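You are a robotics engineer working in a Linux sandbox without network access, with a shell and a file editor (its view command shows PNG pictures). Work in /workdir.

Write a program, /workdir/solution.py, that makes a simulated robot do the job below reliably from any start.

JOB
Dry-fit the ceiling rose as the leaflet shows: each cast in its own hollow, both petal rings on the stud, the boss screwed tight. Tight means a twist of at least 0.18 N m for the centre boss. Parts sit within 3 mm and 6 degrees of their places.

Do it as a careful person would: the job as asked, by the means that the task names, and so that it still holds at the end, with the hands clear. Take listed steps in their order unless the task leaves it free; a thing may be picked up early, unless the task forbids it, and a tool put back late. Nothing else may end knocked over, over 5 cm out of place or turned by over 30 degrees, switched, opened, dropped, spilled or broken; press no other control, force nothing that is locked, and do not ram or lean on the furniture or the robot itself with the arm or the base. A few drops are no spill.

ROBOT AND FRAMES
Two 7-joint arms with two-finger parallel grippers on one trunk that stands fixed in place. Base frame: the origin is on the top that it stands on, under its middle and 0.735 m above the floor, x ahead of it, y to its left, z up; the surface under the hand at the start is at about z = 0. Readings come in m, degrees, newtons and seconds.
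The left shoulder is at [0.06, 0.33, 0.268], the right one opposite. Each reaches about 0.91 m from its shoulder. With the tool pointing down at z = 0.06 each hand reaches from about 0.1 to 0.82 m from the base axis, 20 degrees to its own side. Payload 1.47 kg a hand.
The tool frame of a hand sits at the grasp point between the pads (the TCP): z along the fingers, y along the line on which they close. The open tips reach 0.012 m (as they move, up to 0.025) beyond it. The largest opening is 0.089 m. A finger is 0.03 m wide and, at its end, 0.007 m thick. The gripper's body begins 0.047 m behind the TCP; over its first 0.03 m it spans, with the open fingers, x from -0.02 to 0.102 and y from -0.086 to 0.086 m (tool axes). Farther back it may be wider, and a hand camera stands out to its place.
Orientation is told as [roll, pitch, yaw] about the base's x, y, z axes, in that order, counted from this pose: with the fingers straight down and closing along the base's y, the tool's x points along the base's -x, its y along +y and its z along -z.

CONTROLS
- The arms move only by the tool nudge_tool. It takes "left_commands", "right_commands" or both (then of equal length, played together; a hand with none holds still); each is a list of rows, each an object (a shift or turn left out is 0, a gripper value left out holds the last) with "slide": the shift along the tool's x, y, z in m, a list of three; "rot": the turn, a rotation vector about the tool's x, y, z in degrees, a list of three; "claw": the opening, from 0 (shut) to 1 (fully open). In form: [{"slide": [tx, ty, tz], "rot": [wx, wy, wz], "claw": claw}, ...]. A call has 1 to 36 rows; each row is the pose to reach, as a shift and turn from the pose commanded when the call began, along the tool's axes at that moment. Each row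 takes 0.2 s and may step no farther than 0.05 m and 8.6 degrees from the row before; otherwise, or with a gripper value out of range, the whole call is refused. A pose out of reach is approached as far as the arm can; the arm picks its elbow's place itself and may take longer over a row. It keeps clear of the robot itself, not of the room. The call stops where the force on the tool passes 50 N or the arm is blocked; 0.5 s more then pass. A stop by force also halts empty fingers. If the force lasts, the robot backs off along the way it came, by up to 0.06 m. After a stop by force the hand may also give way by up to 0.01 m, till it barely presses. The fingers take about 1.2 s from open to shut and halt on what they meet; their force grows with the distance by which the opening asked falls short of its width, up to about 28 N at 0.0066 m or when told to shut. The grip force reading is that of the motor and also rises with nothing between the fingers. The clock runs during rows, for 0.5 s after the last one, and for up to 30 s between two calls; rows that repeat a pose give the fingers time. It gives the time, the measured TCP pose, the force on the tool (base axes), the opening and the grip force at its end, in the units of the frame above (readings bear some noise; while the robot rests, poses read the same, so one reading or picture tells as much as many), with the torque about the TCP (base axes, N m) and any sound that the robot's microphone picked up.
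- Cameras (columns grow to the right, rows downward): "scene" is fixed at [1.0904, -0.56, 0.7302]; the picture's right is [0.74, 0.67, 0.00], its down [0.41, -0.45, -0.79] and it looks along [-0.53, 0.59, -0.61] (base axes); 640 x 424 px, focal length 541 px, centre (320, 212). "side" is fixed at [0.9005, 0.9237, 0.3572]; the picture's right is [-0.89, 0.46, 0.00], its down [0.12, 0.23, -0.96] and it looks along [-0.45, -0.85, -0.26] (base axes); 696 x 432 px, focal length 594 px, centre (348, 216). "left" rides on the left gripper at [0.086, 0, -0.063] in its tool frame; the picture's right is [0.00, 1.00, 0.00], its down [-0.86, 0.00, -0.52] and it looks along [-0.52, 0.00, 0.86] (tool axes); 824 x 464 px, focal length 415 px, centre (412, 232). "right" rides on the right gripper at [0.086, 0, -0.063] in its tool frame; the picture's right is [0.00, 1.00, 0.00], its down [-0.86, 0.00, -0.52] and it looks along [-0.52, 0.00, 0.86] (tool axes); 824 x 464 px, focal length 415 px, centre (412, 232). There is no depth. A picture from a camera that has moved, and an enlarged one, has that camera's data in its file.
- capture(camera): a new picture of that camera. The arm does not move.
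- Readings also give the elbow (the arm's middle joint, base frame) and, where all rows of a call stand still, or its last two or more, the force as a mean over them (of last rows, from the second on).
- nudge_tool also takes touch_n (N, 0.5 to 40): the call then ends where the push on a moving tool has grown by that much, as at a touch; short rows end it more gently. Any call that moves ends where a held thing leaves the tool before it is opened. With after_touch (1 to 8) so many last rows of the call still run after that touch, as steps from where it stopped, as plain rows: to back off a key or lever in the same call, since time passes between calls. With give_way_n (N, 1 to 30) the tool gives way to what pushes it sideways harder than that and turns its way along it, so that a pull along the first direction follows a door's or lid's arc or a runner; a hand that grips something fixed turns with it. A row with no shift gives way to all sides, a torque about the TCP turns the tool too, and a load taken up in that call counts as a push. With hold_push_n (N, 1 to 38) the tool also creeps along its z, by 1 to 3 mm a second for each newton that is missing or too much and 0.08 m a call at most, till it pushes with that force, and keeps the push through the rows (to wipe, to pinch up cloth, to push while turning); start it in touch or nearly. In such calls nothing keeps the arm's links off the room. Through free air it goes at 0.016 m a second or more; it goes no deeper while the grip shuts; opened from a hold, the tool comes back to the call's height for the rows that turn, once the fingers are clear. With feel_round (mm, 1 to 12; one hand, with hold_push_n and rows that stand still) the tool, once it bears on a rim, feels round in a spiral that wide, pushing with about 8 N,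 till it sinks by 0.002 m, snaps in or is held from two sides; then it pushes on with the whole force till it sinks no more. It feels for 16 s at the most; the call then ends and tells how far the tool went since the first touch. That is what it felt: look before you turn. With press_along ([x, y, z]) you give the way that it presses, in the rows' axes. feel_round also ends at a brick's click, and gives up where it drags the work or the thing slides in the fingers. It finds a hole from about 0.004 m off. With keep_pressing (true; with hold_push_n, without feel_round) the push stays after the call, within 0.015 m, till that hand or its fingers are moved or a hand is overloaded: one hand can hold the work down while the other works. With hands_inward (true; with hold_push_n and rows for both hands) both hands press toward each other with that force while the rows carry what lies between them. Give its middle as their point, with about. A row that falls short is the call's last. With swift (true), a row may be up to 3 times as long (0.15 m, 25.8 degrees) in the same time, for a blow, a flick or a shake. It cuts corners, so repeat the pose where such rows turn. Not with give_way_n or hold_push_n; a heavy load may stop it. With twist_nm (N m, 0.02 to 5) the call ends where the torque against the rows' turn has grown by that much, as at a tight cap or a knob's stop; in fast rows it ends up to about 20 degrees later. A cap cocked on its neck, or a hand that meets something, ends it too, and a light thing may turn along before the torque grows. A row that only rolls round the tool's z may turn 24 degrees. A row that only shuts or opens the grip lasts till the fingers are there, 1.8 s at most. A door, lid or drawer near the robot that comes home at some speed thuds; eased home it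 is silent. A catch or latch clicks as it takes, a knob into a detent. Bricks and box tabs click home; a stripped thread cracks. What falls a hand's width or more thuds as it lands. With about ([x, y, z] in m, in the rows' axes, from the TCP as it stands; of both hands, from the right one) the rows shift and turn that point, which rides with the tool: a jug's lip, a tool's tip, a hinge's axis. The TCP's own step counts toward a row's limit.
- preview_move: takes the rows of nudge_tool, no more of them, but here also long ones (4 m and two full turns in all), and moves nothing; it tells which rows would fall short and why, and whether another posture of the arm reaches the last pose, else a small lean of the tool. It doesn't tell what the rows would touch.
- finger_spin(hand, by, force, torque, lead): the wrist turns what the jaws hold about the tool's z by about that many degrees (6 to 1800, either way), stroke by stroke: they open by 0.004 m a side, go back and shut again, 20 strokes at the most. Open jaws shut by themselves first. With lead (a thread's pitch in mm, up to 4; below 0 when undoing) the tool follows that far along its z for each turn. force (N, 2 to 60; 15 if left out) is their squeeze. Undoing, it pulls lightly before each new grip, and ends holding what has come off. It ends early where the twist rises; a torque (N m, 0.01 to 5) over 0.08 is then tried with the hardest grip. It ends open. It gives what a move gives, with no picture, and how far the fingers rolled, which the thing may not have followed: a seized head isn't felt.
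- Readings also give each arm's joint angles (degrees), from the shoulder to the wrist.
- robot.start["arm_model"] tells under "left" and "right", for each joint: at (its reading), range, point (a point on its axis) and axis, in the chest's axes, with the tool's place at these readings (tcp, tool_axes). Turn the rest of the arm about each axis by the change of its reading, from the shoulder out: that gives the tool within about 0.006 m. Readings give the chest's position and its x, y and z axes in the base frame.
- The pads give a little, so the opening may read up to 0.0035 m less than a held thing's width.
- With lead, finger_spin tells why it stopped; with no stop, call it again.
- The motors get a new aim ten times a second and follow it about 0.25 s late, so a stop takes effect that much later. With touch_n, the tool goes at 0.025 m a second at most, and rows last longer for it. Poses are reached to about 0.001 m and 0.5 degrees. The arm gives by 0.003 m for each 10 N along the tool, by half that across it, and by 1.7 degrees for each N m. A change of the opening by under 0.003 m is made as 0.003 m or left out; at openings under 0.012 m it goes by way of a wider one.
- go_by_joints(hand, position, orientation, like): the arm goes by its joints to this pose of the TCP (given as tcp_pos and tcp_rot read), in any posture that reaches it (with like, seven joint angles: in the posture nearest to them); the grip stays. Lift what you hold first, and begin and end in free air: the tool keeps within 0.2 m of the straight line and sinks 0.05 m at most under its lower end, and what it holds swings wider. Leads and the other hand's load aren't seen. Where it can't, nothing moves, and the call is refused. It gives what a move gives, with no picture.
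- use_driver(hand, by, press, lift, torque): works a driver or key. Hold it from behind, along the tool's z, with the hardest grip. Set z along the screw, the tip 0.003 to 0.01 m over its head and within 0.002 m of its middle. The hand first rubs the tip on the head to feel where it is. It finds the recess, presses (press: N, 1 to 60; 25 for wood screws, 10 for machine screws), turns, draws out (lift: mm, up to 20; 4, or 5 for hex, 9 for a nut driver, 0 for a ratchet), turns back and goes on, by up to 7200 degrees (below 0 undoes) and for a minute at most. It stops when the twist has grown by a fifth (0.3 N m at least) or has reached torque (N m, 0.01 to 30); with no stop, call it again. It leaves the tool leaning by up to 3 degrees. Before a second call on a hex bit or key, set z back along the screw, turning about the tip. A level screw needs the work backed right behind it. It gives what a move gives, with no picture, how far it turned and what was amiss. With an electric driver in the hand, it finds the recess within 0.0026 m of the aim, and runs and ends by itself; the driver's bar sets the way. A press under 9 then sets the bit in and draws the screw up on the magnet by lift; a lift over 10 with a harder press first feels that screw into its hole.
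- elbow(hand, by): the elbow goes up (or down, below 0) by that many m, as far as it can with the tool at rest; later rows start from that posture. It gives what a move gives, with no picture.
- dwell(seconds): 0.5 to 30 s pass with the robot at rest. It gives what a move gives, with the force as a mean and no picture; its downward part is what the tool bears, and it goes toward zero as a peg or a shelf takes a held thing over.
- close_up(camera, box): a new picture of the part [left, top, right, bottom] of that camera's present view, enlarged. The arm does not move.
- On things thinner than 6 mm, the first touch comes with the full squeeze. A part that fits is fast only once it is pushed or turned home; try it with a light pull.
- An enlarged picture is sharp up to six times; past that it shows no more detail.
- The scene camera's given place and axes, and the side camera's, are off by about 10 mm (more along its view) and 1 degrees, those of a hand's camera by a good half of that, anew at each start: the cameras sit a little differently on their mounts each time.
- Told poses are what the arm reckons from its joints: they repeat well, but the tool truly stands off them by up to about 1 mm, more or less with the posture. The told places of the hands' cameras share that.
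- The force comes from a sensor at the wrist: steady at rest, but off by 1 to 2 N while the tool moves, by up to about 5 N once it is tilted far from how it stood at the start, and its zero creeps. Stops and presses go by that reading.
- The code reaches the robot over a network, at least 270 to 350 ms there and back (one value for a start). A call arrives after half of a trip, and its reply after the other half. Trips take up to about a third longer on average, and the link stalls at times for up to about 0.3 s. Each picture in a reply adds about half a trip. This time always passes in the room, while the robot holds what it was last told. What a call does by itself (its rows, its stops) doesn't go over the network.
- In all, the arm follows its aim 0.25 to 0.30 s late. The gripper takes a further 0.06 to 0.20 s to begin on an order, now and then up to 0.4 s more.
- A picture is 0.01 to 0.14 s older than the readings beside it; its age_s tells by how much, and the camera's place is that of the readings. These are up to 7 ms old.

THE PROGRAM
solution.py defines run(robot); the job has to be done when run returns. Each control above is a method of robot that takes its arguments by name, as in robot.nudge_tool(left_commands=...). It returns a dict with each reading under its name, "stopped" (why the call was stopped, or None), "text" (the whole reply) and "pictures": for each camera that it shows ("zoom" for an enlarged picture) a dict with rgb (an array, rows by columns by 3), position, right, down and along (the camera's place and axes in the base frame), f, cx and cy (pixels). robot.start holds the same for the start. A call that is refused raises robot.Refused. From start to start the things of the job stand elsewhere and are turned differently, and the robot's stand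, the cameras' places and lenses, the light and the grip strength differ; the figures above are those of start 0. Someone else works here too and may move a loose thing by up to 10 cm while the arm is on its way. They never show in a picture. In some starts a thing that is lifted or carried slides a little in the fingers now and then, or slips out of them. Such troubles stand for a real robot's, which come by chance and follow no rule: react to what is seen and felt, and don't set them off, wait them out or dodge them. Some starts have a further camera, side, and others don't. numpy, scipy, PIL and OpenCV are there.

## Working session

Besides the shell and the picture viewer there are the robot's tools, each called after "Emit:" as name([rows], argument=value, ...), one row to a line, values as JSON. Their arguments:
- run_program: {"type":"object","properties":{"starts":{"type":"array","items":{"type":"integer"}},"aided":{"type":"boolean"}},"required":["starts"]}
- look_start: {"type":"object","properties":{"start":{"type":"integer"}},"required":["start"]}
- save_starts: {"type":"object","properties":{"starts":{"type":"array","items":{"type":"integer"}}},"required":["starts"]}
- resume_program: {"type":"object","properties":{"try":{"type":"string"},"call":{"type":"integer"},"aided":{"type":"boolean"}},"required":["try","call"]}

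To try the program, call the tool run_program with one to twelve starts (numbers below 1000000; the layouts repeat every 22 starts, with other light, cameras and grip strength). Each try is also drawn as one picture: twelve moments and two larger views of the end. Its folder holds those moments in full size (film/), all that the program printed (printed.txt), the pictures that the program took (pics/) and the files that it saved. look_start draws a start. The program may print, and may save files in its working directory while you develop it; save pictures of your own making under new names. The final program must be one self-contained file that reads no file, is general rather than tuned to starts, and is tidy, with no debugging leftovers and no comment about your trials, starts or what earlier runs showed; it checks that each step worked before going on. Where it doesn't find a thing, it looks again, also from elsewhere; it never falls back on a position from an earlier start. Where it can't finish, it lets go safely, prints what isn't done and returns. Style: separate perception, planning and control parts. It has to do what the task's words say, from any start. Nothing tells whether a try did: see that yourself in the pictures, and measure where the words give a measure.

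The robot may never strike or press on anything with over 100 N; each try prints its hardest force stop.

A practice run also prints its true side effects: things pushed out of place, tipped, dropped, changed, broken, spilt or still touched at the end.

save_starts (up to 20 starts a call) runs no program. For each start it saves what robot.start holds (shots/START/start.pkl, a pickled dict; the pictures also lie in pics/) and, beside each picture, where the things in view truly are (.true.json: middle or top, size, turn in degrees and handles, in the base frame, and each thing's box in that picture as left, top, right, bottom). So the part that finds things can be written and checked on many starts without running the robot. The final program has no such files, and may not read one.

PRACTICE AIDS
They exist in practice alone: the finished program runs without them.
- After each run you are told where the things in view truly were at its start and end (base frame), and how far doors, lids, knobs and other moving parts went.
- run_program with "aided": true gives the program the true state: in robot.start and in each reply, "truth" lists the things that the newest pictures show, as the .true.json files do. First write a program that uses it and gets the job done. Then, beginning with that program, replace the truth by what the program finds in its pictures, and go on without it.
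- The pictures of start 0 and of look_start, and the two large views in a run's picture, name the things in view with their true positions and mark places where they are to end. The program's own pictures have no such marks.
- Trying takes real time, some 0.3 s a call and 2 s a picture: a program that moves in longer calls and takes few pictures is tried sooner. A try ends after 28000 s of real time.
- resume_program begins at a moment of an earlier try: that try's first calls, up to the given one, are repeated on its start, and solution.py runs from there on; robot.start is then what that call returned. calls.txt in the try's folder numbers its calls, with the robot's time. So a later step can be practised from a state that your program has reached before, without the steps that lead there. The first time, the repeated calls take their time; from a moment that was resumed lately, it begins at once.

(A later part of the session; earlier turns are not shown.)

Emit:
run_program(starts=[1,2,3,4,5,6,7,8,9,10])

```text
start 1: the program ran to its end; ended at 86 s after 45 calls; force stops 0; side effects: none; picture: runs/011_start1/film.png
truly, at the start (base frame, m): broad leaf cast middle [0.6, 0.165, 0.019], turned -177.0 degrees; slim leaf cast middle [0.585, 0.298, 0.019], turned 8.0 degrees; flower cast middle [0.672, -0.482, 0.019], turned 55.0 degrees; beaded border cast middle [0.677, -0.358, 0.019], turned 5.0 degrees; broad leaf cast middle [0.6, 0.24, 0.019], turned 176.0 degrees; slim leaf cast middle [0.613, 0.404, 0.016], turned 40.0 degrees; flower cast middle [0.48, -0.496, 0.019], turned -66.0 degrees; beaded border cast middle [0.601, -0.338, 0.019], turned 172.0 degrees; broad leaf cast middle [0.49, 0.165, 0.019], turned 178.0 degrees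; slim leaf cast middle [0.5, 0.302, 0.019], turned -176.0 degrees; flower cast middle [0.332, -0.477, 0.019], turned 10.0 degrees; beaded border cast middle [0.479, -0.335, 0.019], turned -179.0 degrees; broad leaf cast middle [0.505, 0.229, 0.019], turned 7.0 degrees; slim leaf cast middle [0.534, 0.359, 0.019], turned -132.0 degrees; flower cast middle [0.382, -0.487, 0.019], turned -103.0 degrees; beaded border cast middle [0.323, -0.33, 0.019], turned -70.0 degrees
truly, at the end (base frame, m): broad leaf cast middle [0.6, 0.165, 0.019], turned -177.0 degrees; slim leaf cast middle [0.585, 0.298, 0.019], turned 8.0 degrees; flower cast middle [0.672, -0.482, 0.019], turned 55.0 degrees; beaded border cast middle [0.677, -0.358, 0.019], turned 5.0 degrees; broad leaf cast middle [0.6, 0.24, 0.019], turned 176.0 degrees; slim leaf cast middle [0.613, 0.404, 0.016], turned 40.0 degrees; flower cast middle [0.48, -0.496, 0.019], turned -66.0 degrees; beaded border cast middle [0.601, -0.338, 0.019], turned 172.0 degrees; broad leaf cast middle [0.49, 0.165, 0.019], turned 178.0 degrees; slim leaf cast middle [0.5, 0.302, 0.019], turned -176.0 degrees; flower cast middle [0.332, -0.477, 0.019], turned 10.0 degrees; beaded border cast middle [0.479, -0.335, 0.019], turned -179.0 degrees; broad leaf cast middle [0.505, 0.229, 0.019], turned 7.0 degrees; slim leaf cast middle [0.534, 0.359, 0.019], turned -132.0 degrees; flower cast middle [0.382, -0.487, 0.019], turned -103.0 degrees; beaded border cast middle [0.323, -0.33, 0.019], turned -70.0 degrees

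start 2: the program ran to its end; ended at 87 s after 46 calls; force stops 0; side effects: none; picture: runs/011_start2/film.png
truly, at the start (base frame, m): broad leaf cast middle [0.6, 0.165, 0.019], turned -177.0 degrees; slim leaf cast middle [0.6, 0.302, 0.019], turned 177.0 degrees; flower cast middle [0.482, -0.403, 0.019], turned 37.0 degrees; beaded border cast middle [0.633, -0.307, 0.019], turned 175.0 degrees; broad leaf cast middle [0.598, 0.251, 0.019], turned 177.0 degrees; slim leaf cast middle [0.674, 0.347, 0.019], turned -72.0 degrees; flower cast middle [0.334, -0.41, 0.019], turned 176.0 degrees; beaded border cast middle [0.547, -0.335, 0.019], turned 179.0 degrees; broad leaf cast middle [0.485, 0.151, 0.019], turned 55.0 degrees; slim leaf cast middle [0.5, 0.302, 0.019], turned -176.0 degrees; flower cast middle [0.482, -0.483, 0.019], turned -103.0 degrees; beaded border cast middle [0.337, -0.479, 0.019], turned -91.0 degrees; broad leaf cast middle [0.49, 0.24, 0.019], turned -175.0 degrees; slim leaf cast middle [0.41, 0.343, 0.019], turned -34.0 degrees; flower cast middle [0.34, -0.276, 0.019], turned 67.0 degrees; beaded border cast middle [0.411, -0.335, 0.019], turned 178.0 degrees
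truly, at the end (base frame, m): broad leaf cast middle [0.6, 0.165, 0.019], turned -177.0 degrees; slim leaf cast middle [0.6, 0.302, 0.019], turned 177.0 degrees; flower cast middle [0.482, -0.403, 0.019], turned 37.0 degrees; beaded border cast middle [0.633, -0.307, 0.019], turned 175.0 degrees; broad leaf cast middle [0.598, 0.251, 0.019], turned 177.0 degrees; slim leaf cast middle [0.674, 0.347, 0.019], turned -72.0 degrees; flower cast middle [0.334, -0.41, 0.019], turned 176.0 degrees; beaded border cast middle [0.547, -0.335, 0.019], turned 179.0 degrees; broad leaf cast middle [0.485, 0.151, 0.019], turned 55.0 degrees; slim leaf cast middle [0.5, 0.302, 0.019], turned -176.0 degrees; flower cast middle [0.482, -0.483, 0.019], turned -103.0 degrees; beaded border cast middle [0.337, -0.479, 0.019], turned -91.0 degrees; broad leaf cast middle [0.49, 0.24, 0.019], turned -175.0 degrees; slim leaf cast middle [0.41, 0.343, 0.019], turned -34.0 degrees; flower cast middle [0.34, -0.276, 0.019], turned 67.0 degrees; beaded border cast middle [0.411, -0.335, 0.019], turned 178.0 degrees

start 3: the program ran to its end; ended at 101 s after 50 calls; force stops 0; side effects: none; picture: runs/011_start3/film.png
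truly, at the start (base frame, m): broad leaf cast middle [0.6, 0.165, 0.019], turned -177.0 degrees; slim leaf cast middle [0.6, 0.302, 0.019], turned 177.0 degrees; flower cast middle [0.534, -0.52, 0.015], turned 61.0 degrees; beaded border cast middle [0.615, -0.335, 0.019], turned -178.0 degrees; broad leaf cast middle [0.6, 0.24, 0.019], turned 176.0 degrees; slim leaf cast middle [0.648, 0.356, 0.019], turned 120.0 degrees; flower cast middle [0.328, -0.452, 0.019], turned 6.0 degrees; beaded border cast middle [0.547, -0.335, 0.019], turned 179.0 degrees; broad leaf cast middle [0.49, 0.165, 0.019], turned 178.0 degrees; slim leaf cast middle [0.5, 0.302, 0.019], turned -176.0 degrees; flower cast middle [0.427, -0.474, 0.019], turned -12.0 degrees; beaded border cast middle [0.479, -0.335, 0.019], turned -179.0 degrees; broad leaf cast middle [0.49, 0.24, 0.019], turned -175.0 degrees; slim leaf cast middle [0.409, 0.403, 0.016], turned 72.0 degrees; flower cast middle [0.35, -0.353, 0.019], turned -151.0 degrees; beaded border cast middle [0.41, -0.352, 0.019], turned -177.0 degrees
truly, at the end (base frame, m): broad leaf cast middle [0.6, 0.165, 0.019], turned -177.0 degrees; slim leaf cast middle [0.6, 0.302, 0.019], turned 177.0 degrees; flower cast middle [0.534, -0.52, 0.015], turned 61.0 degrees; beaded border cast middle [0.615, -0.335, 0.019], turned -178.0 degrees; broad leaf cast middle [0.6, 0.24, 0.019], turned 176.0 degrees; slim leaf cast middle [0.648, 0.356, 0.019], turned 120.0 degrees; flower cast middle [0.328, -0.452, 0.019], turned 6.0 degrees; beaded border cast middle [0.547, -0.335, 0.019], turned 179.0 degrees; broad leaf cast middle [0.49, 0.165, 0.019], turned 178.0 degrees; slim leaf cast middle [0.5, 0.302, 0.019], turned -176.0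 degrees; flower cast middle [0.427, -0.474, 0.019], turned -12.0 degrees; beaded border cast middle [0.479, -0.335, 0.019], turned -179.0 degrees; broad leaf cast middle [0.49, 0.24, 0.019], turned -175.0 degrees; slim leaf cast middle [0.409, 0.403, 0.016], turned 72.0 degrees; flower cast middle [0.35, -0.353, 0.019], turned -151.0 degrees; beaded border cast middle [0.41, -0.352, 0.019], turned -177.0 degrees

start 4: the program ran to its end; ended at 98 s after 50 calls; force stops 0; side effects: none; picture: runs/011_start4/film.png
truly, at the start (base frame, m): broad leaf cast middle [0.6, 0.065, 0.019], turned -177.0 degrees; slim leaf cast middle [0.6, 0.202, 0.019], turned 177.0 degrees; flower cast middle [0.555, -0.457, 0.019], turned -152.0 degrees; beaded border cast middle [0.615, -0.435, 0.019], turned -178.0 degrees; broad leaf cast middle [0.6, 0.14, 0.019], turned 176.0 degrees; slim leaf cast middle [0.6, 0.255, 0.019], turned -178.0 degrees; flower cast middle [0.353, -0.606, 0.019], turned -112.0 degrees; beaded border cast middle [0.539, -0.59, 0.019], turned -1.0 degrees; broad leaf cast middle [0.49, 0.065, 0.019], turned 178.0 degrees; slim leaf cast middle [0.508, 0.194, 0.019], turned 3.0 degrees; flower cast middle [0.365, -0.362, 0.019], turned -130.0 degrees; beaded border cast middle [0.479, -0.435, 0.019], turned -179.0 degrees; broad leaf cast middle [0.49, 0.14, 0.019], turned -175.0 degrees; slim leaf cast middle [0.544, 0.252, 0.019], turned 85.0 degrees; flower cast middle [0.479, -0.607, 0.019], turned 27.0 degrees; beaded border cast middle [0.33, -0.456, 0.019], turned 127.0 degrees
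truly, at the end (base frame, m): broad leaf cast middle [0.6, 0.065, 0.019], turned -177.0 degrees; slim leaf cast middle [0.6, 0.202, 0.019], turned 177.0 degrees; flower cast middle [0.555, -0.457, 0.019], turned -152.0 degrees; beaded border cast middle [0.615, -0.435, 0.019], turned -178.0 degrees; broad leaf cast middle [0.6, 0.14, 0.019], turned 176.0 degrees; slim leaf cast middle [0.6, 0.255, 0.019], turned -178.0 degrees; flower cast middle [0.353, -0.606, 0.019], turned -112.0 degrees; beaded border cast middle [0.539, -0.59, 0.019], turned -1.0 degrees; broad leaf cast middle [0.49, 0.065, 0.019], turned 178.0 degrees; slim leaf cast middle [0.508, 0.194, 0.019], turned 3.0 degrees; flower cast middle [0.365, -0.362, 0.019], turned -130.0 degrees; beaded border cast middle [0.479, -0.435, 0.019], turned -179.0 degrees; broad leaf cast middle [0.49, 0.14, 0.019], turned -175.0 degrees; slim leaf cast middle [0.544, 0.252, 0.019], turned 85.0 degrees; flower cast middle [0.479, -0.607, 0.019], turned 27.0 degrees; beaded border cast middle [0.33, -0.456, 0.019], turned 127.0 degrees

start 5: the program ran to its end; ended at 86 s after 48 calls; force stops 0; side effects: none; picture: runs/011_start5/film.png
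truly, at the start (base frame, m): broad leaf cast middle [0.6, 0.165, 0.019], turned -177.0 degrees; slim leaf cast middle [0.571, 0.302, 0.019], turned -15.0 degrees; flower cast middle [0.338, -0.419, 0.019], turned 76.0 degrees; beaded border cast middle [0.626, -0.391, 0.019], turned 8.0 degrees; broad leaf cast middle [0.6, 0.24, 0.019], turned 176.0 degrees; slim leaf cast middle [0.578, 0.365, 0.019], turned 54.0 degrees; flower cast middle [0.559, -0.509, 0.019], turned 8.0 degrees; beaded border cast middle [0.547, -0.335, 0.019], turned 179.0 degrees; broad leaf cast middle [0.49, 0.165, 0.019], turned 178.0 degrees; slim leaf cast middle [0.5, 0.302, 0.019], turned -176.0 degrees; flower cast middle [0.425, -0.263, 0.019], turned -141.0 degrees; beaded border cast middle [0.479, -0.335, 0.019], turned -179.0 degrees; broad leaf cast middle [0.49, 0.24, 0.019], turned -175.0 degrees; slim leaf cast middle [0.673, 0.328, 0.019], turned -70.0 degrees; flower cast middle [0.329, -0.517, 0.016], turned 12.0 degrees; beaded border cast middle [0.344, -0.336, 0.019], turned -102.0 degrees
truly, at the end (base frame, m): broad leaf cast middle [0.6, 0.165, 0.019], turned -177.0 degrees; slim leaf cast middle [0.571, 0.302, 0.019], turned -15.0 degrees; flower cast middle [0.338, -0.419, 0.019], turned 76.0 degrees; beaded border cast middle [0.626, -0.391, 0.019], turned 8.0 degrees; broad leaf cast middle [0.6, 0.24, 0.019], turned 176.0 degrees; slim leaf cast middle [0.578, 0.365, 0.019], turned 54.0 degrees; flower cast middle [0.559, -0.509, 0.019], turned 8.0 degrees; beaded border cast middle [0.547, -0.335, 0.019], turned 179.0 degrees; broad leaf cast middle [0.49, 0.165, 0.019], turned 178.0 degrees; slim leaf cast middle [0.5, 0.302, 0.019], turned -176.0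 degrees; flower cast middle [0.425, -0.263, 0.019], turned -141.0 degrees; beaded border cast middle [0.479, -0.335, 0.019], turned -179.0 degrees; broad leaf cast middle [0.49, 0.24, 0.019], turned -175.0 degrees; slim leaf cast middle [0.673, 0.328, 0.019], turned -70.0 degrees; flower cast middle [0.329, -0.517, 0.016], turned 12.0 degrees; beaded border cast middle [0.344, -0.336, 0.019], turned -102.0 degrees

start 6: the program ran to its end; ended at 85 s after 48 calls; force stops 0; side effects: none; picture: runs/011_start6/film.png
truly, at the start (base frame, m): broad leaf cast middle [0.449, 0.046, 0.019], turned -132.0 degrees; slim leaf cast middle [0.352, 0.143, 0.019], turned -138.0 degrees; flower cast middle [0.919, -0.318, 0.019], turned 127.0 degrees; beaded border cast middle [0.813, -0.297, 0.019], turned -133.0 degrees; broad leaf cast middle [0.396, 0.099, 0.019], turned -139.0 degrees; slim leaf cast middle [0.339, 0.238, 0.019], turned 138.0 degrees; flower cast middle [0.569, -0.458, 0.019], turned 44.0 degrees; beaded border cast middle [0.765, -0.345, 0.019], turned -136.0 degrees; broad leaf cast middle [0.363, -0.049, 0.019], turned 165.0 degrees; slim leaf cast middle [0.281, 0.072, 0.019], turned -131.0 degrees; flower cast middle [0.651, -0.349, 0.019], turned 81.0 degrees; beaded border cast middle [0.925, -0.417, 0.019], turned 136.0 degrees; broad leaf cast middle [0.318, 0.021, 0.019], turned -130.0 degrees; slim leaf cast middle [0.116, -0.039, 0.01], turned 126.0 degrees; flower cast middle [0.786, -0.557, 0.019], turned -74.0 degrees; beaded border cast middle [0.648, -0.542, 0.019], turned 32.0 degrees
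truly, at the end (base frame, m): broad leaf cast middle [0.449, 0.046, 0.019], turned -132.0 degrees; slim leaf cast middle [0.352, 0.143, 0.019], turned -138.0 degrees; flower cast middle [0.919, -0.318, 0.019], turned 127.0 degrees; beaded border cast middle [0.813, -0.297, 0.019], turned -133.0 degrees; broad leaf cast middle [0.396, 0.099, 0.019], turned -139.0 degrees; slim leaf cast middle [0.339, 0.238, 0.019], turned 138.0 degrees; flower cast middle [0.569, -0.458, 0.019], turned 44.0 degrees; beaded border cast middle [0.765, -0.345, 0.019], turned -136.0 degrees; broad leaf cast middle [0.363, -0.049, 0.019], turned 165.0 degrees; slim leaf cast middle [0.281, 0.072, 0.019], turned -131.0 degrees; flower cast middle [0.651, -0.349, 0.019], turned 81.0 degrees; beaded border cast middle [0.925, -0.417, 0.019], turned 136.0 degrees; broad leaf cast middle [0.318, 0.021, 0.019], turned -130.0 degrees; slim leaf cast middle [0.116, -0.039, 0.01], turned 126.0 degrees; flower cast middle [0.786, -0.557, 0.019], turned -74.0 degrees; beaded border cast middle [0.648, -0.542, 0.019], turned 32.0 degrees

start 7: the program ran to its end; ended at 77 s after 43 calls; force stops 0; side effects: none; picture: runs/011_start7/film.png
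truly, at the start (base frame, m): broad leaf cast middle [0.598, 0.148, 0.019], turned 152.0 degrees; slim leaf cast middle [0.6, 0.302, 0.019], turned 177.0 degrees; flower cast middle [0.607, -0.488, 0.019], turned 145.0 degrees; beaded border cast middle [0.615, -0.334, 0.019], turned -178.0 degrees; broad leaf cast middle [0.6, 0.24, 0.019], turned 176.0 degrees; slim leaf cast middle [0.672, 0.325, 0.019], turned 9.0 degrees; flower cast middle [0.309, -0.317, 0.015], turned -53.0 degrees; beaded border cast middle [0.547, -0.335, 0.019], turned 179.0 degrees; broad leaf cast middle [0.49, 0.165, 0.019], turned 178.0 degrees; slim leaf cast middle [0.51, 0.294, 0.019], turned -168.0 degrees; flower cast middle [0.432, -0.464, 0.019], turned -31.0 degrees; beaded border cast middle [0.479, -0.335, 0.019], turned -179.0 degrees; broad leaf cast middle [0.49, 0.24, 0.019], turned -175.0 degrees; slim leaf cast middle [0.421, 0.389, 0.019], turned 163.0 degrees; flower cast middle [0.329, -0.248, 0.019], turned 55.0 degrees; beaded border cast middle [0.363, -0.395, 0.019], turned -81.0 degrees
truly, at the end (base frame, m): broad leaf cast middle [0.598, 0.148, 0.019], turned 152.0 degrees; slim leaf cast middle [0.6, 0.302, 0.019], turned 177.0 degrees; flower cast middle [0.607, -0.488, 0.019], turned 145.0 degrees; beaded border cast middle [0.615, -0.334, 0.019], turned -178.0 degrees; broad leaf cast middle [0.6, 0.24, 0.019], turned 176.0 degrees; slim leaf cast middle [0.672, 0.325, 0.019], turned 9.0 degrees; flower cast middle [0.309, -0.317, 0.015], turned -53.0 degrees; beaded border cast middle [0.547, -0.335, 0.019], turned 179.0 degrees; broad leaf cast middle [0.49, 0.165, 0.019], turned 178.0 degrees; slim leaf cast middle [0.51, 0.294, 0.019], turned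 -168.0 degrees; flower cast middle [0.432, -0.464, 0.019], turned -31.0 degrees; beaded border cast middle [0.479, -0.335, 0.019], turned -179.0 degrees; broad leaf cast middle [0.49, 0.24, 0.019], turned -175.0 degrees; slim leaf cast middle [0.421, 0.389, 0.019], turned 163.0 degrees; flower cast middle [0.329, -0.248, 0.019], turned 55.0 degrees; beaded border cast middle [0.363, -0.395, 0.019], turned -81.0 degrees

start 8: the program ran to its end; ended at 87 s after 47 calls; force stops 0; side effects: none; picture: runs/011_start8/film.png
truly, at the start (base frame, m): broad leaf cast middle [0.6, 0.215, 0.019], turned -177.0 degrees; slim leaf cast middle [0.6, 0.352, 0.019], turned 177.0 degrees; flower cast middle [0.557, -0.21, 0.019], turned -110.0 degrees; beaded border cast middle [0.628, -0.403, 0.019], turned 162.0 degrees; broad leaf cast middle [0.6, 0.29, 0.019], turned 176.0 degrees; slim leaf cast middle [0.3, 0.332, 0.01], turned 76.0 degrees; flower cast middle [0.477, -0.433, 0.019], turned -125.0 degrees; beaded border cast middle [0.331, -0.363, 0.019], turned -14.0 degrees; broad leaf cast middle [0.49, 0.215, 0.019], turned 178.0 degrees; slim leaf cast middle [0.5, 0.352, 0.019], turned -176.0 degrees; flower cast middle [0.535, -0.267, 0.019], turned -67.0 degrees; beaded border cast middle [0.479, -0.285, 0.019], turned -179.0 degrees; broad leaf cast middle [0.49, 0.29, 0.019], turned -175.0 degrees; slim leaf cast middle [0.35, 0.449, 0.017], turned 99.0 degrees; flower cast middle [0.543, -0.351, 0.019], turned -40.0 degrees; beaded border cast middle [0.411, -0.285, 0.019], turned 178.0 degrees
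truly, at the end (base frame, m): broad leaf cast middle [0.6, 0.215, 0.019], turned -177.0 degrees; slim leaf cast middle [0.6, 0.352, 0.019], turned 177.0 degrees; flower cast middle [0.557, -0.21, 0.019], turned -110.0 degrees; beaded border cast middle [0.628, -0.403, 0.019], turned 162.0 degrees; broad leaf cast middle [0.6, 0.29, 0.019], turned 176.0 degrees; slim leaf cast middle [0.3, 0.332, 0.01], turned 76.0 degrees; flower cast middle [0.477, -0.433, 0.019], turned -125.0 degrees; beaded border cast middle [0.331, -0.363, 0.019], turned -14.0 degrees; broad leaf cast middle [0.49, 0.215, 0.019], turned 178.0 degrees; slim leaf cast middle [0.5, 0.352, 0.019], turned -176.0 degrees; flower cast middle [0.535, -0.267, 0.019], turned -67.0 degrees; beaded border cast middle [0.479, -0.285, 0.019], turned -179.0 degrees; broad leaf cast middle [0.519, 0.281, 0.019], turned -176.0 degrees; slim leaf cast middle [0.35, 0.449, 0.017], turned 99.0 degrees; flower cast middle [0.543, -0.351, 0.019], turned -40.0 degrees; beaded border cast middle [0.411, -0.285, 0.019], turned 178.0 degrees

start 9: the program ran to its end; ended at 86 s after 46 calls; force stops 0; side effects: none; picture: runs/011_start9/film.png
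truly, at the start (base frame, m): broad leaf cast middle [0.6, 0.065, 0.019], turned -177.0 degrees; slim leaf cast middle [0.6, 0.202, 0.019], turned 177.0 degrees; flower cast middle [0.669, -0.574, 0.019], turned -145.0 degrees; beaded border cast middle [0.641, -0.409, 0.019], turned 3.0 degrees; broad leaf cast middle [0.6, 0.14, 0.019], turned 176.0 degrees; slim leaf cast middle [0.644, 0.252, 0.019], turned -150.0 degrees; flower cast middle [0.461, -0.618, 0.016], turned 125.0 degrees; beaded border cast middle [0.311, -0.536, 0.016], turned 7.0 degrees; broad leaf cast middle [0.49, 0.065, 0.019], turned 178.0 degrees; slim leaf cast middle [0.5, 0.202, 0.019], turned -176.0 degrees; flower cast middle [0.539, -0.477, 0.019], turned 39.0 degrees; beaded border cast middle [0.479, -0.435, 0.019], turned -179.0 degrees; broad leaf cast middle [0.49, 0.14, 0.019], turned -175.0 degrees; slim leaf cast middle [0.446, 0.223, 0.019], turned 96.0 degrees; flower cast middle [0.451, -0.558, 0.019], turned -41.0 degrees; beaded border cast middle [0.411, -0.435, 0.019], turned 178.0 degrees
truly, at the end (base frame, m): broad leaf cast middle [0.6, 0.065, 0.019], turned -177.0 degrees; slim leaf cast middle [0.6, 0.202, 0.019], turned 177.0 degrees; flower cast middle [0.669, -0.574, 0.019], turned -145.0 degrees; beaded border cast middle [0.641, -0.409, 0.019], turned 3.0 degrees; broad leaf cast middle [0.6, 0.14, 0.019], turned 176.0 degrees; slim leaf cast middle [0.644, 0.252, 0.019], turned -150.0 degrees; flower cast middle [0.461, -0.618, 0.016], turned 125.0 degrees; beaded border cast middle [0.311, -0.536, 0.016], turned 7.0 degrees; broad leaf cast middle [0.49, 0.065, 0.019], turned 178.0 degrees; slim leaf cast middle [0.5, 0.202, 0.019], turned -176.0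 degrees; flower cast middle [0.539, -0.477, 0.019], turned 39.0 degrees; beaded border cast middle [0.479, -0.435, 0.019], turned -179.0 degrees; broad leaf cast middle [0.49, 0.14, 0.019], turned -175.0 degrees; slim leaf cast middle [0.446, 0.223, 0.019], turned 96.0 degrees; flower cast middle [0.451, -0.558, 0.019], turned -41.0 degrees; beaded border cast middle [0.411, -0.435, 0.019], turned 178.0 degrees

start 10: the program ran to its end; ended at 89 s after 49 calls; force stops 0; side effects: none; picture: runs/011_start10/film.png
truly, at the start (base frame, m): broad leaf cast middle [0.6, 0.165, 0.019], turned -177.0 degrees; slim leaf cast middle [0.6, 0.302, 0.019], turned 177.0 degrees; flower cast middle [0.651, -0.519, 0.015], turned -63.0 degrees; beaded border cast middle [0.641, -0.392, 0.019], turned 14.0 degrees; broad leaf cast middle [0.6, 0.24, 0.019], turned 176.0 degrees; slim leaf cast middle [0.672, 0.398, 0.018], turned -90.0 degrees; flower cast middle [0.578, -0.449, 0.019], turned 179.0 degrees; beaded border cast middle [0.547, -0.335, 0.019], turned 179.0 degrees; broad leaf cast middle [0.49, 0.165, 0.019], turned 178.0 degrees; slim leaf cast middle [0.5, 0.302, 0.019], turned -176.0 degrees; flower cast middle [0.448, -0.467, 0.019], turned -50.0 degrees; beaded border cast middle [0.328, -0.363, 0.019], turned -167.0 degrees; broad leaf cast middle [0.49, 0.24, 0.019], turned -175.0 degrees; slim leaf cast middle [0.331, 0.4, 0.017], turned -74.0 degrees; flower cast middle [0.383, -0.52, 0.015], turned -167.0 degrees; beaded border cast middle [0.411, -0.335, 0.019], turned 178.0 degrees
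truly, at the end (base frame, m): broad leaf cast middle [0.6, 0.165, 0.019], turned -177.0 degrees; slim leaf cast middle [0.6, 0.302, 0.019], turned 177.0 degrees; flower cast middle [0.651, -0.519, 0.015], turned -63.0 degrees; beaded border cast middle [0.641, -0.392, 0.019], turned 14.0 degrees; broad leaf cast middle [0.6, 0.24, 0.019], turned 176.0 degrees; slim leaf cast middle [0.672, 0.398, 0.018], turned -90.0 degrees; flower cast middle [0.578, -0.449, 0.019], turned 179.0 degrees; beaded border cast middle [0.547, -0.335, 0.019], turned 179.0 degrees; broad leaf cast middle [0.49, 0.165, 0.019], turned 178.0 degrees; slim leaf cast middle [0.5, 0.302, 0.019], turned -176.0 degrees; flower cast middle [0.448, -0.467, 0.019], turned -50.0 degrees; beaded border cast middle [0.328, -0.363, 0.019], turned -167.0 degrees; broad leaf cast middle [0.49, 0.24, 0.019], turned -175.0 degrees; slim leaf cast middle [0.331, 0.4, 0.017], turned -74.0 degrees; flower cast middle [0.383, -0.52, 0.015], turned -167.0 degrees; beaded border cast middle [0.411, -0.335, 0.019], turned 178.0 degrees
```

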